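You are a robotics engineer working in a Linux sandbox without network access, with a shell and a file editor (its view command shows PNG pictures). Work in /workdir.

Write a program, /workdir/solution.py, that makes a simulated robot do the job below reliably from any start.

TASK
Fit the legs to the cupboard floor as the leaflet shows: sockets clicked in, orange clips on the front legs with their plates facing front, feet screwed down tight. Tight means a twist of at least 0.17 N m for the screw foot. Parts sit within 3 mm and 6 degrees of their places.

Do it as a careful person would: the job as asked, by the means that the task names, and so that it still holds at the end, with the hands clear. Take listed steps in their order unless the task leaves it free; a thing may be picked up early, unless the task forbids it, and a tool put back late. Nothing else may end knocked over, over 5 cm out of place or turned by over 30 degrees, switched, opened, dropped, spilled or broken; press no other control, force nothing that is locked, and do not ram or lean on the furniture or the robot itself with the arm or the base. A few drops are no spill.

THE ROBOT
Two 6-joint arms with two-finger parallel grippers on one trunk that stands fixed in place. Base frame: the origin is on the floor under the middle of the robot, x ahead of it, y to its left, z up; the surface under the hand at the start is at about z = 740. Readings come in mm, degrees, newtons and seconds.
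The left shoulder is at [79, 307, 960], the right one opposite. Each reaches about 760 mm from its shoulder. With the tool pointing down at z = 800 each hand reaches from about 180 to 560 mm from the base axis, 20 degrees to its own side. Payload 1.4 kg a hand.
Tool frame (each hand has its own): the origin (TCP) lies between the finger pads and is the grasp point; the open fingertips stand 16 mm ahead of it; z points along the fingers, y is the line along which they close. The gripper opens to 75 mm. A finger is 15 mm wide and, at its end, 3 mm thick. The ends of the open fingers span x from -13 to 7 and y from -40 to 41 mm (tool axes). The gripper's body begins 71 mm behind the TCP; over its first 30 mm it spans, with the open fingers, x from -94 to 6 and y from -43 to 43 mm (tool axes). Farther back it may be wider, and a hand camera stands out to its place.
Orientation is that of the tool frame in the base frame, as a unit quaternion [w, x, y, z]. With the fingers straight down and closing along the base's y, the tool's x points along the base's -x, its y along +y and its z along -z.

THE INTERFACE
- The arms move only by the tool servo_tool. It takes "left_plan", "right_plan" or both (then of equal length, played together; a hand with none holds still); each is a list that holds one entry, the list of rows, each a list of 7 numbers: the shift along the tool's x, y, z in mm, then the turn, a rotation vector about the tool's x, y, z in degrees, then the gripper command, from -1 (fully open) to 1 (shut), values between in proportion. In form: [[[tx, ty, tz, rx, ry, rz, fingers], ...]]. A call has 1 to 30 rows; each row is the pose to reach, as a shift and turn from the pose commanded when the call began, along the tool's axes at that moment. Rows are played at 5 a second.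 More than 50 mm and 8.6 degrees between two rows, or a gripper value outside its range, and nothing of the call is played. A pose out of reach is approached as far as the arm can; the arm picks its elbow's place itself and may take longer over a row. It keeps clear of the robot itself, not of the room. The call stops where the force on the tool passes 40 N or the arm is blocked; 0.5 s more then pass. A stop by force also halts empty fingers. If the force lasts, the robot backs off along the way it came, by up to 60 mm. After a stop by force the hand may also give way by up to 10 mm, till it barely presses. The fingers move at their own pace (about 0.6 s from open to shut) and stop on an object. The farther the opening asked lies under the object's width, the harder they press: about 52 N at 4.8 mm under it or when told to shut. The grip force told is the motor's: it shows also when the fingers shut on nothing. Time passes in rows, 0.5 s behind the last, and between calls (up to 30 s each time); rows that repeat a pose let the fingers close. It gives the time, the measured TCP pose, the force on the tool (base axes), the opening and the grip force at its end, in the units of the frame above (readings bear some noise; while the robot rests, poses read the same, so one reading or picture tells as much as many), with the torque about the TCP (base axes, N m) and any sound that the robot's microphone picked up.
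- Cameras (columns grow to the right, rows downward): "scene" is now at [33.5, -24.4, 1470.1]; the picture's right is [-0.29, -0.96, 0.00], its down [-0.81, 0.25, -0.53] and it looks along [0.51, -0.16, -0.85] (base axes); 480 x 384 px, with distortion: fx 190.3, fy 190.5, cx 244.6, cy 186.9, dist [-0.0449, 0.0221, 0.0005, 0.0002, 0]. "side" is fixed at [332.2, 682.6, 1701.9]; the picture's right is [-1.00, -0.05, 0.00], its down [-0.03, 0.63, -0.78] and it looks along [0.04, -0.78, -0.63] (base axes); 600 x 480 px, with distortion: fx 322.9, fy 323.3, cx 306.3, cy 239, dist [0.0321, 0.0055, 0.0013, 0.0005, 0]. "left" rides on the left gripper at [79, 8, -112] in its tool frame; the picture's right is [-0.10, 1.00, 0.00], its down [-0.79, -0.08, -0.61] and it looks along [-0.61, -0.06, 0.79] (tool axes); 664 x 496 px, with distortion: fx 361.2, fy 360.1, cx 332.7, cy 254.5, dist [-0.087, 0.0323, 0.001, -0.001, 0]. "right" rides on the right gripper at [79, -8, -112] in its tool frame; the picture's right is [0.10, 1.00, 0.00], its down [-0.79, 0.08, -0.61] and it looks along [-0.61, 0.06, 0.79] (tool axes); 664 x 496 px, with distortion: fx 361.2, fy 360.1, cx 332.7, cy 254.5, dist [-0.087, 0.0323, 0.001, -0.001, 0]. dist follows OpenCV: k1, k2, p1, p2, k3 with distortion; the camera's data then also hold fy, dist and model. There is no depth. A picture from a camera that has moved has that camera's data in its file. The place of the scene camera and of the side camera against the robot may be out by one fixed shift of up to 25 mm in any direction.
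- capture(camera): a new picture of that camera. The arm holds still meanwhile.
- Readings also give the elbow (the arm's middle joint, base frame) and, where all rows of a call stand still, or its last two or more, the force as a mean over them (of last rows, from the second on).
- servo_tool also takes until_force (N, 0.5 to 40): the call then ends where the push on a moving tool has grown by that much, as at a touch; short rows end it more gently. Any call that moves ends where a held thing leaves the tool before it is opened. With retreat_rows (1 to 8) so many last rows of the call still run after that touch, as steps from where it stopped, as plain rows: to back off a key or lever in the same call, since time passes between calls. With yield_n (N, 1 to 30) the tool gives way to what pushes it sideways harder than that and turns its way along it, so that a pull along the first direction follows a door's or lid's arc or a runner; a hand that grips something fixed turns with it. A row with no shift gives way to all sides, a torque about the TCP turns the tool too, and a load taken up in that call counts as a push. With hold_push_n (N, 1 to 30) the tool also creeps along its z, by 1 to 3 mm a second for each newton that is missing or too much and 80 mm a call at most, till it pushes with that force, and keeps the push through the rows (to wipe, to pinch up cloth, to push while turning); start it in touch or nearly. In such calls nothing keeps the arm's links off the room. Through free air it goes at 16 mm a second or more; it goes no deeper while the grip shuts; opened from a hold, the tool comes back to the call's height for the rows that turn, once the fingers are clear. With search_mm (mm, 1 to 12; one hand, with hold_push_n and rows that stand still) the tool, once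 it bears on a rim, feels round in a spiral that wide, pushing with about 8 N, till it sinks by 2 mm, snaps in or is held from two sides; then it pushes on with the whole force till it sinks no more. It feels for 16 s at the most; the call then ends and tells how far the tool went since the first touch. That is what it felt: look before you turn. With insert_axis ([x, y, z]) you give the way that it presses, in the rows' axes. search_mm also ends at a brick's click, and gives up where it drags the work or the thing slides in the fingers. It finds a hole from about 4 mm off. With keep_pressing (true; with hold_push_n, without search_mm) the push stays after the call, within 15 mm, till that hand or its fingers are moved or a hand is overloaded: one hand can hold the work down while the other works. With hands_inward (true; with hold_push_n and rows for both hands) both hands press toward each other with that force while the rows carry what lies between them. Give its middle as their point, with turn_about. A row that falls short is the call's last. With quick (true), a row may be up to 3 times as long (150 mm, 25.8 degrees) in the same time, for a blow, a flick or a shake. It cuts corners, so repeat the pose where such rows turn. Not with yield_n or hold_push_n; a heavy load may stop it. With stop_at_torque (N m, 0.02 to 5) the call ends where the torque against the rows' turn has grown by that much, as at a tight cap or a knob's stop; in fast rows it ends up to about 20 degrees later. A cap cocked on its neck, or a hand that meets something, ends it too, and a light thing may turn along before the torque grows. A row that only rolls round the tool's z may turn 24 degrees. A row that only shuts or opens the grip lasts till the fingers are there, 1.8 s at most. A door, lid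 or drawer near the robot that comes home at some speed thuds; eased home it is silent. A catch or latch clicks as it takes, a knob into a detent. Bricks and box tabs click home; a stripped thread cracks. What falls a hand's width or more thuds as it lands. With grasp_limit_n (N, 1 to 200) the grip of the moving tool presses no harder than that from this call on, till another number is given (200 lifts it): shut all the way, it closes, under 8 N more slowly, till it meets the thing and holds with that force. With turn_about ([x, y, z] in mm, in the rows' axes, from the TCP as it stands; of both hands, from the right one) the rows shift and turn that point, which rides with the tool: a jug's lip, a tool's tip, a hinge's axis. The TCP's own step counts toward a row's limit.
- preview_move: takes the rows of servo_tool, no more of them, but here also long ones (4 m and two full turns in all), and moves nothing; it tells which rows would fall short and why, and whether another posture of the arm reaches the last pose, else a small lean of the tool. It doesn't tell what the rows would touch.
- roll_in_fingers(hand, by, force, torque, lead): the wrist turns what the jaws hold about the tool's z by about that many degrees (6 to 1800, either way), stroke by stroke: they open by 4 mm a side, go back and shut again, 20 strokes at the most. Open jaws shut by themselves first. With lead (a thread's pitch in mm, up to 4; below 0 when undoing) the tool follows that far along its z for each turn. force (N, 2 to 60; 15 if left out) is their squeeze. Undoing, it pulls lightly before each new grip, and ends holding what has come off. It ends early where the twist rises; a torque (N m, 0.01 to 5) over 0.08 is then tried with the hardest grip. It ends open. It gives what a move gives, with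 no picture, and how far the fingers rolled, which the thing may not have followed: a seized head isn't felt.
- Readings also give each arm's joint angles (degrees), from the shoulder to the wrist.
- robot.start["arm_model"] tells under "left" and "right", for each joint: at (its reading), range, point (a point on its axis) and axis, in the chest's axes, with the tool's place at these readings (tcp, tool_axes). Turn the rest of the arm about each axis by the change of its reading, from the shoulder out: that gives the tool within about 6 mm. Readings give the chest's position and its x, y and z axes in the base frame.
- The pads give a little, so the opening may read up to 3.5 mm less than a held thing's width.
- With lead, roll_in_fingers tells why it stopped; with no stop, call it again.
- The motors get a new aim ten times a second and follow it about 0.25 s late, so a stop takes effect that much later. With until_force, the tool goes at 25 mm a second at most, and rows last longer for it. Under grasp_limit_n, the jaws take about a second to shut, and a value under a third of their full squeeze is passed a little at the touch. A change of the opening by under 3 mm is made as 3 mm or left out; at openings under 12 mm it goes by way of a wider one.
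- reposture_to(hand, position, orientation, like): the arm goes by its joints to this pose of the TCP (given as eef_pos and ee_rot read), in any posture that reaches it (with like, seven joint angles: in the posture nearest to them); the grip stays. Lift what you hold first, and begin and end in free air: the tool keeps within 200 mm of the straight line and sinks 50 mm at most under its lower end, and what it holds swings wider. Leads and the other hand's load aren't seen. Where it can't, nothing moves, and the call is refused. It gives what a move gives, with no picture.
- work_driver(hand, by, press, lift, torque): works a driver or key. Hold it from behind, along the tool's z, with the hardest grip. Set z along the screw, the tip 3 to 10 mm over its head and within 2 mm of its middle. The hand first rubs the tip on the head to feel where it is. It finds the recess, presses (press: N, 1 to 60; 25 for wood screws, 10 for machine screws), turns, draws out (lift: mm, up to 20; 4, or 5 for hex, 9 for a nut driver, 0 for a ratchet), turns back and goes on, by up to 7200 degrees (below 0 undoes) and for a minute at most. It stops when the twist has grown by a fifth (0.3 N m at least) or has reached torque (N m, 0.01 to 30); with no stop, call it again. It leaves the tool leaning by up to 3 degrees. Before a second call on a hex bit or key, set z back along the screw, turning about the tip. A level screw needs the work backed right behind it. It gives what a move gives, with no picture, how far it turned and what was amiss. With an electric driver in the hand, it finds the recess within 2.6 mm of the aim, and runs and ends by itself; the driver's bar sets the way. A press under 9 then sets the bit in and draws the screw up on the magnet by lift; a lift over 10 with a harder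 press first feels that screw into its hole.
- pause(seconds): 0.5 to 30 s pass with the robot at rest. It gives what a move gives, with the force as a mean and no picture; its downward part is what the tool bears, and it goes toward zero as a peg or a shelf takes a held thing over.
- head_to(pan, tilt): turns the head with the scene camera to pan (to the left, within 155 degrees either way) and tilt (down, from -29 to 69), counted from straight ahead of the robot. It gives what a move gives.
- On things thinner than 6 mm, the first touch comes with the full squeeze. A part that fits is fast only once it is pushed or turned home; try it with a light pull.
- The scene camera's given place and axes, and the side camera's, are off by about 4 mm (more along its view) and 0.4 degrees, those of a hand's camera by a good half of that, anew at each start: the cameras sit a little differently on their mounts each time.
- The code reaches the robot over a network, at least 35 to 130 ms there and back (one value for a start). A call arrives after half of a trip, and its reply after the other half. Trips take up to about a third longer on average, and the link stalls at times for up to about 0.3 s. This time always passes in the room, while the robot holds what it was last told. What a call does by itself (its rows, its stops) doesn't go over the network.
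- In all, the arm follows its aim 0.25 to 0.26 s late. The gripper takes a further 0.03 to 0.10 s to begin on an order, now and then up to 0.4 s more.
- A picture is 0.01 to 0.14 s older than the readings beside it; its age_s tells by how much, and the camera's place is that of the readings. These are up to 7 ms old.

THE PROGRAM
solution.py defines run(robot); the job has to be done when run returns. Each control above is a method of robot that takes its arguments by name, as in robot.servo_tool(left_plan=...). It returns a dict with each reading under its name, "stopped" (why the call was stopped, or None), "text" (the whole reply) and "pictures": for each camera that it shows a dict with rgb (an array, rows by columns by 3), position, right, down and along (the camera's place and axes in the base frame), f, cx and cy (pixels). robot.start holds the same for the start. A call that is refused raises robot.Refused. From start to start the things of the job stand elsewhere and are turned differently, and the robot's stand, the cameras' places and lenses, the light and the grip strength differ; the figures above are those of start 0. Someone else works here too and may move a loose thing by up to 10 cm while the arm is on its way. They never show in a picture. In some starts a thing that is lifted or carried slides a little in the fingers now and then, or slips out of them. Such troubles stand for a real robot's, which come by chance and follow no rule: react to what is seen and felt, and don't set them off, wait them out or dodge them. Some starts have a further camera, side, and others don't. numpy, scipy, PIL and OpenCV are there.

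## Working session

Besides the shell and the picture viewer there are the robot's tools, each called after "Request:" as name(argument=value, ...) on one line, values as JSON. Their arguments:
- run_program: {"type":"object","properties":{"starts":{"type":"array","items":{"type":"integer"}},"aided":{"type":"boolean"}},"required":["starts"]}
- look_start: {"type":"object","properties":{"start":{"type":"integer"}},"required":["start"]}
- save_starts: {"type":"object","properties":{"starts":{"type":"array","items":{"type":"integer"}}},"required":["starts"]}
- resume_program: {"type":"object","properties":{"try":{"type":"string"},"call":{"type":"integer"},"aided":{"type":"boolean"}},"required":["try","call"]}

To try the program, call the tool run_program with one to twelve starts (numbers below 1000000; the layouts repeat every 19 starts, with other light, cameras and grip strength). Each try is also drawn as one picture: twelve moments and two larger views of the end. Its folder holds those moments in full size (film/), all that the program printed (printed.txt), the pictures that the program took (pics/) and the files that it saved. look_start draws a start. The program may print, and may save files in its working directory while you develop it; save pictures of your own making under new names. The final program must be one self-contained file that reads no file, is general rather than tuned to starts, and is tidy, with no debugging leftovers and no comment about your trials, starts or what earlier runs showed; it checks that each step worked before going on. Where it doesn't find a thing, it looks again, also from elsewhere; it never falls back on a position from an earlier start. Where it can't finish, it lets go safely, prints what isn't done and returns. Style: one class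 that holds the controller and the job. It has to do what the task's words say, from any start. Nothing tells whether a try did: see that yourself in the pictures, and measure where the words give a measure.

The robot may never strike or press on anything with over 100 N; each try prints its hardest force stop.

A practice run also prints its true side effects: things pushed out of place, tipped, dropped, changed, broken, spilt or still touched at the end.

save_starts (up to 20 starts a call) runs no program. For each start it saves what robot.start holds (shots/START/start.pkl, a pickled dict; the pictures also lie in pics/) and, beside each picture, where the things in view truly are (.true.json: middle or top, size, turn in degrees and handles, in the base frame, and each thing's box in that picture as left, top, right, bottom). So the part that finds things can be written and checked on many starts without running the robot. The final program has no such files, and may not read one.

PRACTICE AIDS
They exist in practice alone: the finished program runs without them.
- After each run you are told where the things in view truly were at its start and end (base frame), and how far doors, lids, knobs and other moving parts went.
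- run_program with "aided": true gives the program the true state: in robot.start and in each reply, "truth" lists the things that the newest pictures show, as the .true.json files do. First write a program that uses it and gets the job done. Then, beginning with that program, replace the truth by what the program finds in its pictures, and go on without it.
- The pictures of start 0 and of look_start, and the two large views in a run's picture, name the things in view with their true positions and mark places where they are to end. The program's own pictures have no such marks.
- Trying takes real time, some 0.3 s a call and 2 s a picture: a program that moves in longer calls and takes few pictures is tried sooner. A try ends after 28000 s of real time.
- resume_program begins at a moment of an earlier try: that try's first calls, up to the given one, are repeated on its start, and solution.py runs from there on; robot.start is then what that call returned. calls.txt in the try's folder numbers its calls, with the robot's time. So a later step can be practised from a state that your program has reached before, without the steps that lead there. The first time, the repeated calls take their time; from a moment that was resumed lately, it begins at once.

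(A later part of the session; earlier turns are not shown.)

```bash
cd /workdir && wc -l src/* && cat dev/mk.sh dev/final.sh && cat src/a_geom.py src/b_parts.py
```

```text
  172 src/a_geom.py
  159 src/b_parts.py
  230 src/c_vision.py
  729 src/d_robot.py
  495 src/e_job.py
 1785 total
#!/bin/bash
# build a development solution.py from the sources and an experiment file
cd /workdir
{ echo "import sys; sys.path.insert(0,'/workdir/dev')"; echo "from harness import *"; for f in src/[a-z]_*.py; do cat $f; echo; echo; done; cat dev/instr.py; cat $1; } > solution.py
python3 -m py_compile solution.py
#!/bin/bash
# build the plain solution.py from the sources
cd /workdir
python3 - <<'PY'
import glob
texts=[open(f).read().rstrip('\n') for f in sorted(glob.glob('src/[a-z]_*.py'))]
head='"""Fits sockets, legs, plinth clips and screw feet to a cupboard floor with a two-armed robot."""\n\n'
body='\n\n\n'.join(texts[:4])+'\n\n'+texts[4]+'\n\n\ndef run(robot):\n    LegFitter(robot).run()\n'
open('solution.py','w').write(head+body)
PY
python3 -m py_compile solution.py
import functools
import itertools
from types import SimpleNamespace as Record

import cv2
import numpy as np
from scipy.ndimage import map_coordinates, maximum_filter
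from scipy.spatial.transform import Rotation

# ---------------------------------------------------------------- poses and arms

SIDE = {"right": 1, "left": -1}
POINT_DOWN = np.diag([-1.0, 1.0, -1.0])
JOINT_LOW = np.array([-148.0, -88, 30, -88, 2, -118])
JOINT_HIGH = np.array([173.0, 118, 175, 88, 178, 118])
JOINT_ZERO = np.array([0.0, 0, 90, 90, 90, 0])
WRIST_TO_TCP = np.array([-44.0, 0, -166.3])
SHELF_EDGE = (163, 0, 857)  # on the upper front edge of the robot's own shelf, which carries the arms
SHADE_REACH = 215  # nearer to the shelf than this, a part may stand in its shadow
SHELF_LOW, SHELF_HIGH = (-200, -470, 810), (168, 470, 861)  # the box round it that the hands keep out of


def turn(axis, degrees):
    """Rotation matrices about coordinate axis 0, 1 or 2."""
    c, s = np.cos(np.radians(degrees)), np.sin(np.radians(degrees))
    i, j = (axis + 1) % 3, (axis + 2) % 3
    m = np.zeros(c.shape + (3, 3))
    m[..., axis, axis], m[..., i, i], m[..., i, j], m[..., j, i], m[..., j, j] = 1, c, -s, s, c
    return m


def pose(rotation=np.eye(3), position=(0, 0, 0)):
    m = np.zeros(rotation.shape[:-2] + (4, 4))
    m[..., :3, :3], m[..., :3, 3], m[..., 3, 3] = rotation, position, 1
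    return m


def shift(x=0.0, y=0.0, z=0.0):
    return pose(position=(x, y, z))


def upright(x, y, z, yaw=0.0):
    return pose(turn(2, yaw), (x, y, z))


def tool_pose(position, heading, pitch):
    """The tool pointing down, leant by pitch toward its heading; the camera trails behind."""
    return pose(turn(2, heading) @ turn(1, -pitch) @ POINT_DOWN, position)


def inverse(m):
    return pose(m[:3, :3].T, -m[:3, :3].T @ m[:3, 3])


def apply(m, points):
    return np.asarray(points) @ m[:3, :3].T + m[:3, 3]


def apply_each(poses, points):
    return points @ np.swapaxes(poses[..., :3, :3], -1, -2) + poses[..., None, :3, 3]


def from_step(step):
    """Pose from a shift (mm) and a rotation vector (degrees)."""
    return pose(cv2.Rodrigues(np.radians(np.asarray(step[3:], float)))[0], step[:3])


def to_step(m):
    return np.r_[m[:3, 3], Rotation.from_matrix(m[:3, :3]).as_rotvec(degrees=True)]


def yaw_of(m):
    return np.degrees(np.arctan2(m[1, 0], m[0, 0]))


def heading_of(tools):
    return np.degrees(np.arctan2(-tools[..., 0, 1], tools[..., 1, 1]))


def lean_of(tools):
    return np.degrees(np.arccos(np.clip(-tools[..., 2, 2], -1, 1)))


def wrap(angle, period=360.0):
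    return (angle + period / 2) % period - period / 2


def between(a, b, t):
    """The pose a fraction t of the way from a to b."""
    return a @ from_step(t * to_step(inverse(a) @ b))


def beyond(*gaps):
    """Distance to a solid from the gaps to its faces along axes at right angles; negative inside it."""
    return np.sqrt(sum(np.maximum(gap, 0) ** 2 for gap in gaps)) + np.minimum(functools.reduce(np.maximum, gaps), 0)


def to_box(points, low, high):
    return beyond(*(np.abs(points[..., i] - (low[i] + high[i]) / 2) - (high[i] - low[i]) / 2 for i in range(3)))


def to_post(points, x, y, radius, top):
    return beyond(np.sqrt((points[..., 0] - x) ** 2 + (points[..., 1] - y) ** 2) - radius, points[..., 2] - top)


def to_robot(points):
    """Distance from points to the robot's shelf and the arms' bases."""
    return np.min([to_box(points, SHELF_LOW, SHELF_HIGH)] + [to_post(points, 60, y, 68, 1060) for y in (-300, 300)], 0)


def shelf_gap(eyes, sights):
    """How far ahead of the robot's shelf these lines of sight pass."""
    reaches = [(z - eyes[..., 2]) / np.minimum(sights[..., 2], -1e-6) for z in (SHELF_LOW[2], SHELF_HIGH[2])]
    gaps = [np.where(reach > 0, eyes[..., 0] + reach * sights[..., 0] - SHELF_HIGH[0], np.inf) for reach in reaches]
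    return np.where(sights[..., 2] < 0, np.minimum(*gaps), np.inf)


def lifted(tools, rise):
    """Tool poses raised by rise along the fingers' faces; close to the robot's shelf they also come out from it."""
    tools, across = tools.copy(), tools[..., :3, 1]
    tools[..., 0, 3] += np.clip(SHELF_HIGH[0] + 40 - tools[..., 0, 3], 0, rise)
    tools[..., :3, 3] += rise * ([0, 0, 1] - across[..., 2:] * across)
    return tools


def arm_frames(hand, joints):
    """Frames of the six joints, then of the tool."""
    s, angles = SIDE[hand], np.transpose(joints - JOINT_ZERO)
    links = [((60, -300 * s, 960), 2, s), ((20, 0, 0), 1, 1), ((0, 0, 264), 1, 1),
             ((245, 0, 60), 1, 1), ((0, 0, -74), 0, -s), ((0, 0, 0), 2, -s)]
    frames, m = [], np.eye(4)
    for (offset, axis, sign), angle in zip(links, angles):
        m = m @ pose(turn(axis, sign * angle), offset)
        frames.append(m)
    return frames + [m @ pose(POINT_DOWN, WRIST_TO_TCP)]


def arm_joints(hand, tool):
    """Joint angles (..., 6) for tool poses (..., 4, 4); NaN where the arm is too short."""
    s = SIDE[hand]
    hand_axes = tool[..., :3, :3] @ POINT_DOWN
    wrist = tool[..., :3, 3] - hand_axes @ WRIST_TO_TCP - [60, -300 * s, 960]
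    swing = np.arctan2(wrist[..., 1], wrist[..., 0])
    cos, sin = np.cos(swing)[..., None], np.sin(swing)[..., None]
    ahead = cos * hand_axes[..., 0, :] + sin * hand_axes[..., 1, :]
    across = cos * hand_axes[..., 1, :] - sin * hand_axes[..., 0, :]
    lean = np.arctan2(ahead[..., 2], hand_axes[..., 2, 2])
    sway = -np.arcsin(np.clip(across[..., 2], -1, 1))
    roll = np.arctan2(across[..., 0], across[..., 1])
    x = np.hypot(wrist[..., 0], wrist[..., 1]) - 20 + 74 * np.sin(lean)
    y = wrist[..., 2] + 74 * np.cos(lean)
    forearm = np.hypot(245, 60)
    c = (x * x + y * y - 264 ** 2 - forearm ** 2) / (2 * 264 * forearm)
    bend = np.arccos(np.where(np.abs(c) <= 1, c, np.nan))
    shoulder = np.arctan2(x, y) - np.arctan2(forearm * np.sin(bend), 264 + forearm * c)
    elbow = bend - np.arctan2(245, 60)
    angles = [s * swing, shoulder, elbow, lean - shoulder - elbow, -s * sway, -s * roll]
    return np.degrees(np.stack(angles, -1)) + JOINT_ZERO


def gravity_torques(hand, frames):
    """Torque (N m) of the links' weight about each joint."""
    s, at = SIDE[hand], [f[:3, 3] for f in frames]
    axes = [frames[0][:3, 2], frames[1][:3, 1], frames[2][:3, 1], frames[3][:3, 1],
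            -s * frames[4][:3, 0], -s * frames[5][:3, 2]]
    masses = [(1.5, (at[1] + at[2]) / 2), (1.0, (at[2] + at[3]) / 2), (0.45, (at[3] + at[4]) / 2),
              (0.4, at[4]), (0.7, apply(frames[5], [-8, 0, -70]))]
    torques = np.zeros(6)
    for j in range(1, 6):
        arm = sum(mass * (centre - at[j]) for mass, centre in masses[j - 1:])
        torques[j] = 0.00981 * (arm[0] * axes[j][1] - arm[1] * axes[j][0])
    return torques
# ---------------------------------------------------------------- shapes (mm)

TABLE = 740.0
FLOOR_TOP = TABLE + 18
FLOOR_HALF = (150.3, 130.3)
CORNERS = [(-105.0, -75.0), (105.0, -75.0), (-105.0, 85.0), (105.0, 85.0)]  # the front is at -y
PEGS = [(x, y, 0) for x in (-16, 16) for y in (-16, 16)]
LEAFLET_HALF, LEAFLET_LEAN = 210.0, 28.0
JIG_BOXES = [((-86, 17, 0), (86, 450, 28)), ((-15, -3, 0), (15, 20, 9)), ((-20, 20, 0), (8, 110, 48)),
             ((-60, 105, 0), (100, 450, 110))]
JIG_LEAFLET = (205, 305, 0)  # like the boxes, from the tip of the green tab that holds the neighbouring jig down
PAD = np.array([0.0, 0.0, 8.0])  # the tool point that a gripped part's axis passes through


def circle(radius, z, sides=24):
    a = np.arange(sides) * 2 * np.pi / sides
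    r = radius * 2 / (1 + np.cos(np.pi / sides))
    return np.c_[r * np.cos(a), r * np.sin(a), np.full(sides, float(z))]


def rectangle(half_x, half_y, z):
    return np.array([[half_x, half_y, z], [-half_x, half_y, z], [-half_x, -half_y, z], [half_x, -half_y, z]], float)


def turned(*profile):
    return np.concatenate([circle(radius, z) for radius, z in profile])


def box(xs, ys, zs):
    return np.array(list(itertools.product(xs, ys, zs)), float)


def make_shape(tone, solids, marks=(), ground=()):
    """Convex solids, lines on their tops and lines beneath them; a line run clockwise is dark inside."""
    return Record(tone=tone, solids=list(solids), marks=list(marks), ground=list(ground))


def socket_shape():
    plate = [rectangle(*half, z) for half in ((25.6, 24.6), (24.6, 25.6)) for z in (11, 13.9)]
    plate += [rectangle(24.6, 24.6, z) for z in (10, 14.9)]
    solids = [np.concatenate(plate), turned((18.65, 15), (18.65, 35))]
    return make_shape("dark", solids, [rectangle(11.27, 11.27, 35)[::-1]])


def leg_shape():
    return make_shape("dark", [box((-10.9, 10.9), (-10.9, 10.9), (0, 20)), turned((16, 20), (16, 24.5), (14, 26.5)),
                               turned((13.85, 24), (13.85, 69.5), (12.5, 71.5)), turned((17.45, 31.7), (17.45, 36)),
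                               turned((12.25, 71), (12.25, 90), (10.9, 92))])


def clip_shape():
    angles = np.radians(np.linspace(126, 414, 13))
    ring = [np.array([[r * np.cos(a), r * np.sin(a), z] for r in (15, 19) for a in pair for z in (0.1, 15.9)])
            for pair in zip(angles, angles[1:])]
    return make_shape("orange", ring + [box((-7.3, 7.3), (-28, -16), (0.1, 15.9)),
                                        box((-22, 22), (-31, -27.8), (0.1, 15.9))])


def foot_shape():
    """Against the white floor a foot may be the brighter or the darker."""
    solids = [turned((25, 24), (25, 30.3), (23.8, 32)), turned((17.05, 0), (17.05, 24))]
    return make_shape("either", solids, [circle(23.6, 32)])


def finger_solids(opening):
    lower = [[6.4, 0, 14.8], [-5.7, 0, 14.8], [6.4, 2.3, 14.8], [-5.7, 2.3, 14.8], [-26.6, 3, -11.4]]
    middle = [[-26.6, 0, -11.4], [6.4, 7.2, -11.4], [6.4, 0, -11.4]]
    upper = [[-74.3, 0.8, -46.2], [6.4, 21.7, -46.2], [6.4, 1, -46.2]]
    return [(np.array(corners) + [0, opening / 2, 0]) * [1, side, 1]
            for side in (-1, 1) for corners in (lower + middle, middle + upper)]


def gripper_solids(opening):
    half = opening / 2 + 25
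    return finger_solids(opening) + [box((-80, 6.4), (-half, half), (-70, -50)), box((-80, 6.4), (-50, 50), (-110, -70))]


def gripper_points(opening):
    """Points over the outside of the hand, its camera and the wrist."""
    points = []
    for share in np.linspace(0, 1, 7):
        z, back = 16 - 61 * share, -6 - 75 * share
        for x, side in itertools.product(np.linspace(back, 6.5, 2 + int(4 * share)), (-1, 1)):
            points += [[x, side * opening / 2, z], [x, side * (opening / 2 + 3 + 24 * share ** 1.5), z]]
    half = opening / 2 + 35
    points = [points, box(np.linspace(-94, 6, 6), np.linspace(-half, half, 8), (-50,)),
              box((-94, -44, 6), (-half, half), (-68,)), box((-94, -44, 6), (-45, 45), (-95,)),
              box((10, 28, 46, 64), (-8, 8), (-114,)), box((70, 88, 100), (-22, 0, 22), (-130, -104))]
    points += [circle(r, z, 8) + [-44, 0, 0] for r, z in ((34, -120), (55, -150), (75, -180))]
    return np.concatenate(points)


def probes(*rings):
    """Pairs of points just inside and outside a part's outline; x is toward the camera."""
    pairs = [[(r * np.cos(a), r * np.sin(a), z) for r in (inner, outer)]
             for z, inner, outer, degrees in rings for a in np.radians(degrees)]
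    return np.array(pairs)


def make_kind(name, shape, rough=None, extras=(), **facts):
    """A kind of part as it stands upright.

    rough: its shape from afar; extras: solids left out of the shape; tiers: radii and tops that it stays within;
    width, grip: its width and height where the pads take it; period: its symmetry in degrees, 0 if round;
    seat: its height over the floor's top when home; travel: the way from first touch to there;
    hover: the gap left for a look; push: the force (N) that brings it home; slack: how far off it still goes in.
    """
    return Record(name=name, shape=shape, rough=rough or shape, solids=shape.solids + list(extras), tilt=0, spin=0,
                  rise=facts["height"] - facts["grip"] + 26, **facts)


def dropped(name, tilt, righted, spin=0, flats=15, **changes):
    """A kind of part as it may rest after a fall: spun about its own axis, then tilted.

    Let go at the tilt righted, it rolls on toward upright. The fingers can take it every flats degrees round it.
    """
    kind = KINDS[name]
    pegs = [turned((3.9, 0), (3.9, 10)) + peg for peg in PEGS if name == "socket"]
    bare = make_shape(kind.shape.tone, kind.shape.solids + pegs, kind.shape.marks * (0 < tilt < 45))
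    facts = dict(vars(kind), tilt=tilt, spin=spin, rough=bare, probes=FALLEN_PROBES)
    if tilt:
        facts.update(shape=bare, righted=righted, flats=flats, rise=48, period=kind.period if tilt == 180 else 360,
                     tiers=[(max(kind.height / 2, 35), kind.height / 2 + 24)])
    return Record(**{**facts, **changes})


def resting(kind, tilt, spin=0):
    """Pose of a part that is spun and tilted by so much and touches the ground under its middle."""
    tilted = pose(turn(0, tilt) @ turn(2, spin)) @ shift(z=-kind.height / 2)
    return shift(z=-apply(tilted, np.concatenate(kind.solids))[:, 2].min()) @ tilted


KINDS = {kind.name: kind for kind in (
    make_kind("socket", socket_shape(), extras=[box((-20, 20), (-20, 20), (0, 10))], tiers=[(33, 15), (19, 35)],
              count=4, height=35, width=38, opening=62, grip=28, period=90,
              seat=-10, travel=10, hover=25, push=22, slack=1.1,
              probes=probes((13, 20, 42, range(-90, 91, 30)), (35, 8, 38, [140, 180, 220]), (33, 13, 40, [-110, 110]))),
    make_kind("leg", leg_shape(), tiers=[(19, 36), (17, 92)],
              count=4, height=92, width=28, opening=56, grip=56, period=90,
              seat=5, travel=20, hover=25, push=14, slack=1.1,
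              probes=probes(*[(z, 6, 22, [-90, 90]) for z in (10, 30, 50, 70, 88)], (92, 3, 21, [160, 200]),
                            (0, 5, 25, [-20, 20]))),
    make_kind("clip", clip_shape(), tiers=[(36, 16)],
              count=2, height=16, width=37, opening=60, grip=12.5, period=360,
              seat=41, travel=56, hover=14, push=14, slack=2.5,
              probes=probes((10, 16, 46, range(0, 360, 30)))),
    make_kind("foot", foot_shape(), rough=make_shape("white", foot_shape().solids[:1]), tiers=[(25, 32)],
              count=4, height=32, width=50, opening=74, grip=27, period=0,
              seat=74.3, travel=22.7, hover=14, push=8, slack=1.6,
              probes=probes((30, 18, 32, range(90, 271, 30)), (25, 18, 34, range(-60, 61, 30)))))}
FALLEN_PROBES = probes((14, 8, 50, range(0, 360, 30)))
BY_PLATE = dict(grip=12.5, width=51, opening=74, flats=90)
PROPPED = 33  # the tilt of a part that leans on the floor's edge
DROPPED = [dropped("socket", 108, 30, **BY_PLATE), dropped("socket", 180, 112, **BY_PLATE),
           dropped("socket", 63, 15, **BY_PLATE), dropped("socket", 131, 100, 45, **BY_PLATE),
           *(dropped("socket", PROPPED, 0, spin) for spin in (0, 30, 60)),
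           dropped("leg", 95.5, 0, grip=50), dropped("clip", 90, 30, grip=8, flats=180),
           dropped("foot", 0, 0), dropped("foot", 72, 20), dropped("foot", 180, 100, grip=10, width=34, opening=62)]
THREAD_START, THREAD_PITCH = 15.7, 4.0  # a foot rests this far over its seat before it is turned
```

```bash
cd /workdir && cat src/c_vision.py
```

```text
# ---------------------------------------------------------------- pictures


def make_view(picture):
    rgb = cv2.GaussianBlur(picture["rgb"].astype(np.float32), (0, 0), 0.8)
    grey = rgb.mean(2)
    lit = rgb[grey > np.percentile(grey, 40)]
    rgb /= np.median(lit / (lit.mean(1, keepdims=True) + 1), 0)
    red, green, blue = rgb.transpose(2, 0, 1)
    return Record(grey=grey, orange=(red - blue) / np.median(lit), size=np.array(grey.shape[::-1]),
                  green=np.argwhere((green > 1.3 * red + 4) & (green > 1.03 * blue))[:, ::-1],
                  focal=np.array([picture["f"], picture["fy"]]), dist=picture["dist"],
                  centre=np.array([picture["cx"], picture["cy"]]), robot=np.zeros(grey.shape, np.uint8))


def distort(view, flat):
    """Pixels of points on the plane one unit ahead of the camera."""
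    flat = np.clip(flat, -2, 2)
    x, y = flat[..., 0], flat[..., 1]
    k1, k2, p1, p2, _ = view.dist
    r2 = x * x + y * y
    scale = 1 + r2 * (k1 + k2 * r2)
    bent = np.stack([x * scale + 2 * p1 * x * y + p2 * (r2 + 2 * x * x),
                     y * scale + 2 * p2 * x * y + p1 * (r2 + 2 * y * y)], -1)
    return bent * view.focal + view.centre


def flatten(points):
    return points[..., :2] / np.maximum(points[..., 2:], 1e-3)


def project(view, points):
    return distort(view, flatten(points))


def rays(view, pixels):
    flat = (pixels - view.centre) / view.focal
    for _ in range(8):
        flat = flat + (pixels - distort(view, flat)) / view.focal
    return np.concatenate([flat, np.ones_like(flat[..., :1])], -1)


def sample(image, pixels):
    return map_coordinates(image, [pixels[..., 1], pixels[..., 0]], order=1, mode="nearest")


def usable(view, mask, pixels, border=3):
    """Which pixels lie in the picture and off the mask."""
    inside = np.all((pixels >= border) & (pixels < view.size - 1 - border), -1)
    at = np.clip(np.rint(pixels), 0, view.size - 1).astype(int)
    return inside & (mask[at[..., 1], at[..., 0]] == 0)


def hull_of(flat):
    return cv2.convexHull((flat * 1000).astype(np.float32), returnPoints=False)[:, 0]


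def paint(view, mask, solids, to_camera, margin):
    """Marks convex solids in a mask, grown by margin pixels."""
    for corners in solids:
        points = apply(to_camera, corners)
        points = points[points[:, 2] > 10]
        if len(points) < 3:
            continue
        flat = flatten(points)
        ring = flat[hull_of(flat)]
        steps = np.linspace(0, 1, 4, endpoint=False)[:, None]
        ring = (ring[:, None] + steps * (np.roll(ring, -1, 0) - ring)[:, None]).reshape(-1, 2)
        polygon = np.rint(distort(view, ring) * 8).astype(np.int32)
        cv2.fillPoly(mask, [polygon], 1, shift=3)
        if margin:
            cv2.polylines(mask, [polygon], True, 1, 2 * margin + 1, shift=3)
    return mask


def shelf_mask(view):
    """The pixels that the robot's own shelf covers."""
    pixels = np.stack(np.meshgrid(*(np.arange(2, size, 4.0) for size in view.size)), -1)
    covered = shelf_gap(view.camera[:3, 3], rays(view, pixels) @ view.camera[:3, :3].T) < 0
    return cv2.resize(covered.astype(np.uint8), view.grey.shape[::-1], interpolation=cv2.INTER_NEAREST)


def along_ring(ring, to_camera, view, spacing):
    """Points spread round a closed line, about spacing pixels apart, and their directions."""
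    seen = apply(to_camera, ring)
    sides = np.roll(ring, -1, 0) - ring
    flat = np.clip(flatten(seen), -2, 2)
    lengths = np.linalg.norm(np.roll(flat, -1, 0) - flat, axis=1) * view.focal[0] + 1e-9
    ends = np.cumsum(lengths)
    marks = np.arange(spacing / 2, ends[-1], spacing)
    side = np.searchsorted(ends, marks)
    share = 1 - (ends[side] - marks) / lengths[side]
    directions = sides[side] / np.linalg.norm(sides[side], axis=1, keepdims=True)
    return ring[side] + share[:, None] * sides[side], directions


def outline(view, shape, to_camera, mask, spacing=3.0):
    """Visible edge points of a shape: model points, pixels, and normals toward the brighter side."""
    rings, hulls = [], []
    for corners in shape.solids:
        seen = apply(to_camera, corners)
        if seen[:, 2].min() > 20:
            order = hull_of(flatten(seen))
            rings.append(corners[order])
            hulls.append(flatten(seen)[order])
    found = [along_ring(r, to_camera, view, spacing) for r in rings + shape.ground + shape.marks]
    if not found:
        return np.zeros((0, 3)), np.zeros((0, 2)), np.zeros((0, 2))
    owner = np.concatenate([np.full(len(f[0]), i) for i, f in enumerate(found)])
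    points, directions = (np.concatenate(part) for part in zip(*found))
    pixels = project(view, apply(to_camera, points))
    keep = usable(view, mask, pixels)
    points, directions, pixels, owner = points[keep], directions[keep], pixels[keep], owner[keep]
    ahead = project(view, apply(to_camera, points + 0.1 * directions)) - pixels
    normals = np.c_[ahead[:, 1], -ahead[:, 0]] / (np.linalg.norm(ahead, axis=1, keepdims=True) + 1e-12)
    outside = flatten(apply(to_camera, points)) + normals / view.focal
    hidden = np.zeros(len(points), bool)
    for i, hull in enumerate(hulls):
        sides = np.roll(hull, -1, 0) - hull
        offsets = outside[:, None] - hull
        hidden |= np.all(sides[:, 0] * offsets[..., 1] - sides[:, 1] * offsets[..., 0] > 0, 1) & (owner != i)
    hidden &= owner < len(rings) + len(shape.ground)
    if shape.tone != "dark":
        normals[owner < len(rings)] *= -1
    return points[~hidden], pixels[~hidden], normals[~hidden]


def contrast_of(view, tone, front, back):
    """How much brighter (for orange parts, more orange) the picture is at the front pixels than at the back."""
    if tone == "orange":
        return 0.6 * (sample(view.orange, front) - sample(view.orange, back))
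    front, back = sample(view.grey, front), sample(view.grey, back)
    contrast = (front - back) / (np.maximum(front, back).max(-1, keepdims=True) + 8)
    return np.abs(contrast) if tone == "either" else contrast


def find_edges(view, tone, pixels, normals, reach):
    """Offset of the best edge along each normal, and its contrast."""
    offsets = np.arange(-reach, reach + 0.25, 0.5)
    spots = pixels[:, None] + offsets[:, None] * normals[:, None]
    steps = contrast_of(view, tone, spots + normals[:, None], spots - normals[:, None])
    peak = (steps[:, 1:-1] >= steps[:, :-2]) & (steps[:, 1:-1] > steps[:, 2:])
    merit = np.where(peak, steps[:, 1:-1] * (1 - 0.6 * (offsets[1:-1] / reach) ** 2), -1)
    best, rows = merit.argmax(1), np.arange(len(pixels))
    a, b, c = (steps[rows, best + i] for i in range(3))
    fine = 0.25 * (a - c) / np.minimum(a - 2 * b + c, -1e-9)
    return offsets[best + 1] + np.clip(fine, -0.25, 0.25), np.where(merit[rows, best] > 0, b, 0)


def fit_shape(view, shape, place, covariance, mask, start=None, reaches=(7, 5, 3, 2.5, 2.5)):
    """Fits x so that the shape at the camera-frame pose place(x) lies on the picture's edges."""
    prior = np.linalg.inv(covariance)
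    x = np.zeros(len(prior)) if start is None else np.array(start, float)
    unseen = Record(x=x, covariance=covariance, support=0.0, count=0, to_camera=place(x))
    for reach in reaches:
        points, pixels, normals = outline(view, shape, place(x), mask)
        if len(points) < 12:
            return unseen
        offsets, contrast = find_edges(view, shape.tone, pixels, normals, reach)
        slopes = np.stack([np.sum((project(view, apply(place(x + d), points)) - pixels) * normals, 1)
                           for d in 1e-3 * np.eye(len(x))], 1) / 1e-3
        trust = np.clip((contrast - 0.02) / 0.08, 0, 1)
        step = np.zeros(len(x))
        for scale in np.array([1, 0.5, 0.25, 0.2]) * reach:
            weights = trust / (1 + ((offsets - slopes @ step) / scale) ** 2) ** 2 / 0.7 ** 2
            information = prior + slopes.T @ (weights[:, None] * slopes)
            step = np.linalg.solve(information, slopes.T @ (weights * offsets) - prior @ x)
        x = x + step
    support = np.mean((np.abs(offsets - slopes @ step) < 1.0) & (contrast > 0.03))
    return Record(x=x, covariance=np.linalg.inv(information), support=support, count=len(points), to_camera=place(x))


def slide_shape(view, shape, to_camera, mask, reach):
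    """Slides a shape's outline over the picture; gives the best match and the pose that goes with it."""
    _, pixels, normals = outline(view, shape, to_camera, mask, 5.0)
    if len(pixels) < 8:
        return -1.0, to_camera
    span = np.arange(-reach, reach + 1, 2.0)
    shifts = np.stack(np.meshgrid(span, span), -1).reshape(-1, 1, 2)
    spots = (pixels + shifts)[:, :, None]
    steps = contrast_of(view, shape.tone, spots + 1.5 * normals[:, None], spots - 1.5 * normals[:, None])[..., 0]
    scores = np.clip(steps, -0.1, 0.15).mean(1) * (1 - 0.1 * np.sum(shifts[:, 0] ** 2, 1) / reach ** 2)
    best = scores.argmax()
    return scores[best], shift(*(shifts[best, 0] / view.focal * to_camera[2, 3])) @ to_camera


def probe_contrast(view, tone, inside, outside):
    """Sum of the contrasts between pairs of world points (..., pairs, 3), and how many pairs are in sight."""
    pixels = [project(view, apply(view.from_world, points)) for points in (inside, outside)]
    seen = usable(view, view.robot, pixels[0]) & usable(view, view.robot, pixels[1])
    contrast = np.zeros(seen.shape)
    contrast[seen] = contrast_of(view, tone, *(p[seen][:, None] for p in pixels))[:, 0] * (-1 if tone == "dark" else 1)
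    return np.clip(contrast, -0.2, 0.4).sum(-1), seen.sum(-1)


def part_candidates(views, kind, xs, ys):
    """Places on the table or the floor where the views agree on such a part, the best first."""
    cells = np.stack(np.meshgrid(xs, ys, indexing="ij"), -1)
    total, count = np.zeros(cells.shape[:2]), np.zeros(cells.shape[:2])
    for view in views:
        spots = np.dstack([cells, view.ground_height(cells)])
        near = usable(view, view.robot * 0, project(view, apply(view.from_world, spots)), -20)
        toward = view.camera[:3, 3] - spots[near]
        near_enough = np.linalg.norm(toward, axis=1) < 650
        toward = (toward[:, 0] + 1j * toward[:, 1]) / np.hypot(toward[:, 0], toward[:, 1])
        offsets = toward[:, None, None] * (kind.probes[..., 0] + 1j * kind.probes[..., 1])
        points = np.stack([offsets.real, offsets.imag, kind.probes[..., 2] + 0 * offsets.real], -1)
        points += spots[near][:, None, None]
        contrast, seen = probe_contrast(view, kind.rough.tone, points[:, :, 0], points[:, :, 1])
        total[near] += contrast * near_enough
        count[near] += seen * near_enough
    score = total / (count + 0.7 * len(kind.probes))
    peaks = np.argwhere((score == maximum_filter(score, 7)) & (score > 0.04))
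    return [spots[tuple(p)] for p in sorted(peaks, key=lambda p: -score[tuple(p)])]


def sheet_candidates(views, ring, frame, xs, ys, yaws, number):
    """Poses at which a white sheet's outline (a ring in the frame's xy plane) stands out best."""
    shares = (np.arange(7)[:, None] + 0.5) / 7
    sides = np.roll(ring, -1, 0) - ring
    edge = (ring[:, None] + shares * sides[:, None]).reshape(-1, 3)
    outward = np.repeat(np.cross(sides, [0, 0, 1]) / np.linalg.norm(sides, axis=1, keepdims=True), 7, 0)
    cells = np.stack(np.meshgrid(xs, ys, [0.0], indexing="ij"), -1)
    score = np.zeros((len(yaws), len(xs), len(ys)))
    for i, yaw in enumerate(yaws):
        inside, outside = (apply(upright(0, 0, 0, yaw) @ frame, edge + d * outward) + cells for d in (-11, 13))
        total, count = np.sum([probe_contrast(v, "white", inside, outside) for v in views], 0)
        score[i] = total / (count + 0.5 * len(edge))
    peaks = np.argwhere((score == maximum_filter(score, 5)) & (score > 0.05))
    return [(xs[i], ys[j], yaws[k]) for k, i, j in sorted(peaks, key=lambda p: -score[tuple(p)])[:number]]
```

```bash
cd /workdir && sed -n 1,380p src/d_robot.py
```

```text
# ---------------------------------------------------------------- the controller

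# What is learnt about each arm: joint offsets, base shift and lean, camera mount, joint flex, joint play.
OFFSET, BASE, MOUNT, FLEX, PLAY = slice(0, 6), slice(6, 11), slice(11, 17), slice(17, 21), slice(21, 27)
ARM_STATE = {"left": slice(0, 27), "right": slice(27, 54)}
FLOOR_STATE = slice(54, 57)
ARM_MEAN = np.r_[np.zeros(17), 0.04, 0.03, 0.65, 1.0, np.zeros(6)]
PLAY_SPREAD = 0.12
ARM_SPREAD = np.r_[1, 1, 1, 2.5, 2.5, 2.5, 7, 7, 5, 0.3, 0.4, 3, 2.5, 3, 0.3, 0.3, 0.3,
                   0.02, 0.05, 0.2, 0.3, [PLAY_SPREAD] * 6]
HEADINGS = np.arange(-180, 180, 7.5)
PITCHES = np.arange(-35, 56, 5.0)
LEANS = np.array([[tool_pose((0, 0, 0), h, p) @ shift(*-PAD) for p in PITCHES] for h in HEADINGS])
FLOOR_VIEWS = [((330, -110, 1000), 25, 5), ((320, -60, 960), 75, 5), ((340, -130, 950), -15, 15),
               ((430, -80, 940), 20, 30)]
SHELF_VIEW = ((185, -130, 930), 0, 0)
BENCH_VIEWS = [((480, -180, 980), -30, 20), ((360, -380, 940), 60, 30), ((440, -380, 980), 90, -10),
               ((240, -300, 980), 30, 0), ((240, -260, 980), -30, 0), ((270, -250, 990), 0, -20)]
SEARCH_SPOTS = [(270, -100), (550, -100), (550, -330), (270, -350)]
GRASP_SPREAD = np.array([2.5, 0.7, 2.5, 0.7, 3, 0.7, 5])  # shifts and turns in the fingers, then the part's own turn
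PECKS = box(np.arange(-4, 4.1, 0.4), np.arange(-4, 4.1, 0.4), [0])[:, :2]
BENCH_GRID = np.arange(165, 760, 4.0), np.arange(-500, 520, 4.0)


def catch_chance(misses, slack, blur):
    """How likely a part is to go in when it comes down this far off."""
    return 1 / (1 + np.exp((np.linalg.norm(misses, axis=-1) - slack) / blur))


class Setback(Exception):
    """A step went wrong in a way that calls for a new look and a new plan."""


class LegFitter:
    """Fits sockets, legs, clips and feet to the cupboard floor, guided by the hand cameras."""

    def __init__(self, robot):
        self.robot = robot
        self.now = dict(robot.start)
        self.mount = {}
        for hand in SIDE:
            picture = robot.start["pictures"][hand]
            axes = Rotation.from_matrix(np.c_[picture["right"], picture["down"], picture["along"]])
            self.mount[hand] = inverse(self.reading(hand)) @ pose(axes.as_matrix(), picture["position"])
        self.state = np.r_[ARM_MEAN, ARM_MEAN, 0, 0, 0]
        self.spread = np.diag(np.r_[ARM_SPREAD, ARM_SPREAD, 15, 15, 4] ** 2)
        self.looked_at = {hand: self.joints(hand) for hand in SIDE}
        self.fingers = {hand: -1.0 for hand in SIDE}
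        self.held = {hand: None for hand in SIDE}
        self.parts, self.tried, self.lost_at = [], [], {}
        self.clicks = self.setbacks = 0
        self.floor_known = False
        self.leaflets, self.jig, self.bench = [], None, None

    # ------------------------------------------------------------ where the hands truly are

    def reading(self, hand):
        w, x, y, z = self.now[hand + "_ee_rot"]
        return pose(Rotation.from_quat([x, y, z, w]).as_matrix(), self.now[hand + "_eef_pos"])

    def joints(self, hand):
        joints = arm_joints(hand, self.reading(hand))
        return np.delete(self.now[hand + "_joint angles"], 2) if np.isnan(joints).any() else joints

    def opening(self, hand):
        return self.now[hand + "_gripper_width"]

    def arm_errors(self, hand, joints, state):
        """What the joints truly stand at beyond their readings, and the true place of the arm's base."""
        own = state[ARM_STATE[hand]]
        flex = np.r_[0, own[FLEX], 0] * gravity_torques(hand, arm_frames(hand, joints))
        play = own[PLAY] * np.exp(-np.abs(joints - self.looked_at[hand]) / 3)
        foot = shift(60, -300 * SIDE[hand], 960)
        return own[OFFSET] + flex + play, foot @ from_step(np.r_[own[BASE], 0]) @ inverse(foot)

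    def tool(self, hand, joints=None, state=None):
        joints = self.joints(hand) if joints is None else joints
        errors, base = self.arm_errors(hand, joints, self.state if state is None else state)
        return base @ arm_frames(hand, joints + errors)[-1]

    def joints_for(self, hand, tool):
        """The joint readings at which the tool truly has this pose."""
        joints = arm_joints(hand, tool)
        for _ in range(2):
            errors, base = self.arm_errors(hand, np.nan_to_num(joints, nan=45), self.state)
            joints = arm_joints(hand, inverse(base) @ tool) - errors
        return joints

    def rough_joints(self, hand, tools):
        """The joints' true angles at many true tool poses, and roughly what they read there."""
        errors, base = self.arm_errors(hand, np.array([0.0, 40, 70, 50, 90, 0]), self.state)
        angles = arm_joints(hand, inverse(base) @ tools)
        return angles, angles - errors

    def room(self, hand, tools):
        """Roughly how many degrees the joints have left at true tool poses."""
        angles, readings = self.rough_joints(hand, tools)
        room = np.minimum(readings - JOINT_LOW, JOINT_HIGH - readings).min(-1)
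        return np.nan_to_num(np.minimum(room, angles[..., 2] - JOINT_LOW[2]), nan=-90)

    def robot_gap(self, hand, tools, opening):
        """How near the hand comes to the robot itself: truly, or by the readings, which the controller goes by."""
        read, points = arm_frames(hand, self.rough_joints(hand, tools)[1])[-1], gripper_points(opening)
        return np.fmin(to_robot(apply_each(tools, points)), to_robot(apply_each(read, points))).min(-1)

    def camera_mount(self, hand, state):
        return from_step(state[ARM_STATE[hand]][MOUNT]) @ self.mount[hand]

    def camera(self, view, state):
        return self.tool(view.hand, view.joints, state) @ self.camera_mount(view.hand, state)

    def floor(self, state=None):
        x, y, yaw = (self.state if state is None else state)[FLOOR_STATE]
        return upright(x, y, FLOOR_TOP, yaw)

    def seat(self, name, corner):
        return self.floor() @ shift(*CORNERS[corner], KINDS[name].seat)

    def pose_of(self, part):
        return part.pose if part.corner is None else self.seat(part.name, part.corner) @ part.pose

    def middle_of(self, part):
        return apply(self.pose_of(part), [0, 0, part.kind.height / 2])

    def ground_height(self, places):
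        local = (np.asarray(places)[..., :2] - self.floor()[:2, 3]) @ self.floor()[:2, :2]
        return np.where(np.all(np.abs(local) < FLOOR_HALF, -1), FLOOR_TOP, TABLE)

    def loose(self, name=None):
        return [p for p in self.parts if p.corner is None and name in (None, p.name) and not self.in_hand(p)]

    def in_hand(self, part):
        return any(part is held for held in self.held.values())

    def forget(self, part, near):
        """Strikes a part off as lost and notes where to look for it first."""
        self.parts = [p for p in self.parts if p is not part]
        self.lost_at[part.name] = np.array(near)

    def fitted(self, name, corner):
        return next((p for p in self.parts if p.name == name and p.corner == corner), None)

    def stack(self, corner):
        return [p for p in self.parts if p.corner == corner]

    def open_corners(self, name):
        return [c for c in range(KINDS[name].count) if not any(p.name == name and p.done for p in self.stack(c))]

    def missing(self, name):
        return KINDS[name].count - sum(part.name == name for part in self.parts)

    # ------------------------------------------------------------ looking

    def photograph(self, hand):
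        view = make_view(self.robot.capture(camera=hand)["pictures"][hand])
        view.hand, view.joints, view.opening = hand, self.joints(hand), self.opening(hand)
        view.ground_height = self.ground_height
        self.forget_play(view)
        self.aim(view)
        return view

    def forget_play(self, view):
        """The play in a joint is new once the joint has moved."""
        kept = np.ones(len(self.state))
        kept[ARM_STATE[view.hand]][PLAY] = np.exp(-np.abs(view.joints - self.looked_at[view.hand]) / 3)
        self.state *= kept
        self.spread = self.spread * np.outer(kept, kept) + np.diag((1 - kept ** 2) * PLAY_SPREAD ** 2)
        self.looked_at[view.hand] = view.joints

    def aim(self, view):
        """Sets a view's camera pose and its mask of the robot itself from what is known now."""
        view.camera = self.camera(view, self.state)
        view.from_world, view.from_tool = inverse(view.camera), inverse(self.camera_mount(view.hand, self.state))
        view.robot = paint(view, shelf_mask(view), gripper_solids(view.opening), view.from_tool, 3)

    def to_camera(self, view, part):
        return view.from_tool @ part.grasp if part is self.held[view.hand] else view.from_world @ self.pose_of(part)

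    def mask(self, view, ignore=(), subject=None):
        """The robot and the known parts, but for those to ignore and those that a subject stands out against."""
        mask = view.robot.copy()
        for part in self.parts:
            if any(part is other for other in ignore) or (self.in_hand(part) and part is not self.held[view.hand]):
                continue
            to_camera = self.to_camera(view, part)
            if subject is not None and subject.kind.shape.tone != part.kind.shape.tone:
                if apply(to_camera, [0, 0, part.kind.height])[2] > self.to_camera(view, subject)[2, 3]:
                    continue
            paint(view, mask, part.kind.solids, to_camera, 4)
        return mask

    def measure(self, view, shape, predict, mask, reaches, start=None):
        """Fits a shape whose camera-frame pose is predict(state); gives the fit and the state that it points to."""
        state = self.state
        for _ in range(3):
            expected = predict(state)
            slopes = np.stack([to_step(inverse(expected) @ predict(state + d)) for d in 1e-3 * np.eye(len(state))], 1)
            slopes /= 1e-3
            mean = slopes @ (self.state - state)
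            covariance = slopes @ self.spread @ slopes.T + np.diag([0.01] * 3 + [0.0004] * 3)
            first = None if start is None else to_step(inverse(expected) @ start) - mean
            fit = fit_shape(view, shape, lambda x: expected @ from_step(mean + x), covariance, mask, first, reaches)
            gain = self.spread @ slopes.T @ np.linalg.inv(covariance)
            state, start, reaches = self.state + gain @ fit.x, fit.to_camera, reaches[-2:]
            if fit.support < 0.6 or np.linalg.norm((mean + fit.x)[3:]) < 1:
                break
        fit.surprise = np.sqrt(fit.x @ np.linalg.solve(covariance, fit.x))
        fit.state, fit.spread = state, self.spread - gain @ (covariance - fit.covariance) @ gain.T
        return fit

    def learn(self, view, fit):
        self.state, self.spread = fit.state, (fit.spread + fit.spread.T) / 2
        from_tool, part = view.from_tool, self.held[view.hand]
        self.aim(view)
        if part is not None:
            part.grasp = inverse(view.from_tool) @ from_tool @ part.grasp

    def see_fingers(self, view):
        """Learns how the camera sits on the gripper from the open fingers."""
        mask, shape = view.robot * 0, make_shape("dark", finger_solids(view.opening))
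        mask[290:] = 1
        fit = self.measure(view, shape, lambda state: inverse(self.camera_mount(view.hand, state)), mask,
                           (9, 6, 4, 3, 2.5), slide_shape(view, shape, view.from_tool, mask, 22)[1])
        if fit.support > 0.7:
            self.learn(view, fit)
        return fit.support > 0.7

    def see_shelf(self, view):
        """Ties what is seen to the robot itself by its shelf's edge, in a view from over the shelf."""
        xs, ys = np.arange(-24, 24, 0.5), view.camera[1, 3] + np.arange(-70, 71, 5)
        spots = apply(view.from_world, box(xs, ys, [0]) + SHELF_EDGE).reshape(len(xs), len(ys), 3)
        grey, orange = (sample(image, project(view, spots)) for image in (view.grey, view.orange))
        change = np.abs(grey[4:] / (grey[:-4] + 1) - 1) + np.abs(orange[4:] - orange[:-4]) > 0.09
        firsts = np.where(change.any(0), change.argmax(0) + 4, -np.inf)
        middle = np.median(firsts)
        if middle < 6 or np.mean(np.abs(firsts - middle) < 6) < 0.6:
            return

        def edge_x(state):
            camera = self.camera(view, state)
            sight = camera[:3, :3] @ spots[min(int(middle), len(xs) - 1), len(ys) // 2]
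            return camera[0, 3] + sight[0] * (SHELF_EDGE[2] - camera[2, 3]) / sight[2]

        found = edge_x(self.state)
        slopes = np.array([edge_x(self.state + d) - found for d in 1e-3 * np.eye(len(self.state))]) / 1e-3
        gain = self.spread @ slopes / (slopes @ self.spread @ slopes + 1.5 ** 2)
        self.learn(view, Record(state=self.state + gain * (SHELF_EDGE[0] - found),
                                spread=self.spread - np.outer(gain, slopes @ self.spread)))

    def floor_shape(self, holes):
        """The floor, with or without its free holes, and the black parts fitted so far, which are also returned."""
        shape, shown = make_shape("dark", [], [], [rectangle(*FLOOR_HALF, 0)]), []
        for corner, (x, y) in enumerate(CORNERS):
            socket, leg = self.fitted("socket", corner), self.fitted("leg", corner)
            if socket is None and holes:
                shape.ground += [circle(3.9, 0, 12)[::-1] + peg + [x, y, 0] for peg in PEGS]
            for part in (p for p in (socket, leg) if p is not None and p.done):
                placed = shift(x, y, part.kind.seat) @ part.pose
                shape.solids += [apply(placed, solid) for solid in part.kind.shape.solids]
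                shape.marks += [apply(placed, mark) for mark in part.kind.shape.marks if leg is None]
                shown.append(part)
        return shape, shown

    def fit_floor(self, view, start=None):
        """Fits the floor where it is expected or, first by its rim alone, from a rough camera-frame pose."""
        def predict(state):
            return inverse(self.camera(view, state)) @ self.floor(state)

        shape, shown = self.floor_shape(holes=True)
        mask = self.mask(view, shown)
        if start is not None:
            rim = self.floor_shape(holes=False)[0]
            start = self.measure(view, rim, predict, mask, (30, 22, 16, 11, 7, 5, 3), start).to_camera
        return self.measure(view, shape, predict, mask, (7, 5, 3, 2.5), start)

    def loosen_floor(self, mm, degrees):
        self.spread[FLOOR_STATE, FLOOR_STATE] += np.diag([mm, mm, degrees]) ** 2

    def see_floor(self, view):
        """Corrects the arm and the floor from a view. True if the floor was seen about where it is held to be."""
        fit = self.fit_floor(view)
        if fit.count >= 60 and (fit.support < 0.7 or fit.surprise > 4.5):
            before, play = self.spread.copy(), np.arange(len(self.state))[ARM_STATE[view.hand]][PLAY]
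            self.loosen_floor(3, 1.2)
            self.spread[play, play] += 0.6 ** 2
            shape, shown = self.floor_shape(holes=False)
            expected = view.from_world @ self.floor()
            starts = expected, slide_shape(view, shape, expected, self.mask(view, shown), 44)[1]
            wide = max((self.fit_floor(view, start) for start in starts), key=lambda f: f.support)
            fit = wide if wide.support > max(fit.support - 0.03, 0.7) else fit
            self.spread = before
        if fit.support < 0.6 or fit.count < 60:
            return False
        self.learn(view, fit)
        return True

    def search_floor(self, view, moved):
        """Looks for the floor all over a view. Unless the floor may have moved, a mismatch is the arm's."""
        before = self.state.copy(), self.spread.copy()
        if self.floor_known:
            x, y, yaw = self.state[FLOOR_STATE]
            span = np.arange(-130, 131, 10.0)
            grid = x + span, y + span, yaw + np.arange(-40, 41, 5.0)
        else:
            grid = np.arange(260, 600, 12.0), np.arange(-260, 260, 12.0), np.arange(-180, 0, 6.0)
        fits = []
        places = sheet_candidates([view], rectangle(*FLOOR_HALF, 0), shift(z=FLOOR_TOP), *grid, 5)
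        for (x, y, yaw), half_turn in itertools.product(places, [0] if self.floor_known else [0, 180]):
            if moved:
                self.state[FLOOR_STATE] = x, y, yaw + half_turn
                self.loosen_floor(15, 4)
            fit = self.fit_floor(view, view.from_world @ upright(x, y, FLOOR_TOP, yaw + half_turn))
            fit.merit = fit.support * min(fit.count / 250, 1) + self.front_evidence(view, fit.to_camera)
            fits.append(fit)
            self.state, self.spread = before[0].copy(), before[1].copy()
        best = max(fits, key=lambda f: f.merit, default=None)
        if best is None or best.support < 0.8 or best.count < (120 if self.floor_known else 250) or best.surprise > 6:
            return False
        self.learn(view, best)
        self.floor_known = True
        return True

    @staticmethod
    def front_evidence(view, to_camera):
        """How much darker the floor is where the word FRONT should be than at the opposite edge."""
        ink = []
        for side in (-1, 1):
            spots = box(np.arange(-40, 41, 2), side * np.arange(68, 112, 2), [0])
            pixels = project(view, apply(to_camera, spots))
            grey = sample(view.grey, pixels[usable(view, view.robot, pixels)])
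            if len(grey) < 0.6 * len(spots):
                ink.append(0.07)
            else:
                ink.append(min(np.mean(grey < 0.7 * np.percentile(grey, 80)), 0.14))
        return ink[0] - ink[1]

    def locate(self, view, kind, guess, mask, reach, any_way):
        """Fits a part that rests near the guessed pose, turned any way or about as guessed."""
        middle, eye = apply(guess, [0, 0, kind.height / 2]), view.camera[:3, 3]
        shape = kind.rough
        if shape.tone == "dark" and middle[0] < SHADE_REACH:  # its lit top may be brighter than the shadow
            shape = make_shape("either", shape.solids, shape.marks)

        def placed(step):
            return shift(*middle) @ from_step(step) @ shift(*-middle) @ guess

        slid = [(*slide_shape(view, shape, view.from_world @ placed([0, 0, 0, 0, 0, yaw]), mask, reach), yaw)
                for yaw in np.arange(0, kind.period * any_way or 1, 15.0)]
        give = 5 if kind.tilt % 180 else 0.3
        spread, fits = np.diag([8, 8, 1 + give / 3, give, give, 15 if kind.period else 0.01]) ** 2, []
        for _, to_camera, yaw in sorted(slid, key=lambda s: -s[0])[:3]:
            sight = apply(view.camera @ to_camera, [0, 0, kind.height / 2]) - eye
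            spot = eye + sight * (middle[2] - eye[2]) / sight[2]
            base = shift(*-spot) @ placed(np.r_[spot - middle, 0, 0, yaw])
            fits.append(fit_shape(view, shape, lambda s: view.from_world @ shift(*spot) @ from_step(s) @ base,
                                  spread, mask))
        fit = max(fits, key=lambda f: f.support)
        fit.pose = view.camera @ fit.to_camera
        fit.moved = (apply(fit.pose, [0, 0, kind.height / 2]) - middle) * [1, 1, 0]
        fit.peg_hidden = kind is KINDS["leg"] and np.linalg.norm((eye - middle)[:2]) < 0.36 * (eye[2] - guess[2, 3])
        if not kind.tilt % 180:
            fit.pose = placed(np.r_[fit.moved, 0, 0, wrap(yaw_of(fit.pose) - yaw_of(guess))])
        return fit

    def guesses(self, views, kinds, xs, ys):
        """Poses on the table or the floor at which parts of these like kinds may rest, away from the known parts."""
        taken, spots = [self.middle_of(p) for p in self.parts if not self.in_hand(p)], []
        for spot in part_candidates(views, kinds[0], xs, ys):
            if all(np.linalg.norm((other - spot)[:2]) > 22 for other in taken + spots):
                spots.append(spot)
        guesses = []
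        for (x, y, z), kind in itertools.product(spots[:self.missing(kinds[0].name) + 6], kinds):
            propped = kind.tilt == PROPPED
            if not propped or np.ptp(self.ground_height(circle(35, 0) + [x, y, 0])):
                guesses.append((kind, shift(x, y, TABLE if propped else z) @ resting(kind, kind.tilt, kind.spin)))
        return guesses

    def weigh(self, views, kind, guess):
        """How well the nearest views bear out a guess, and the part that they show."""
        corners = apply(guess, np.concatenate(kind.rough.solids))
```

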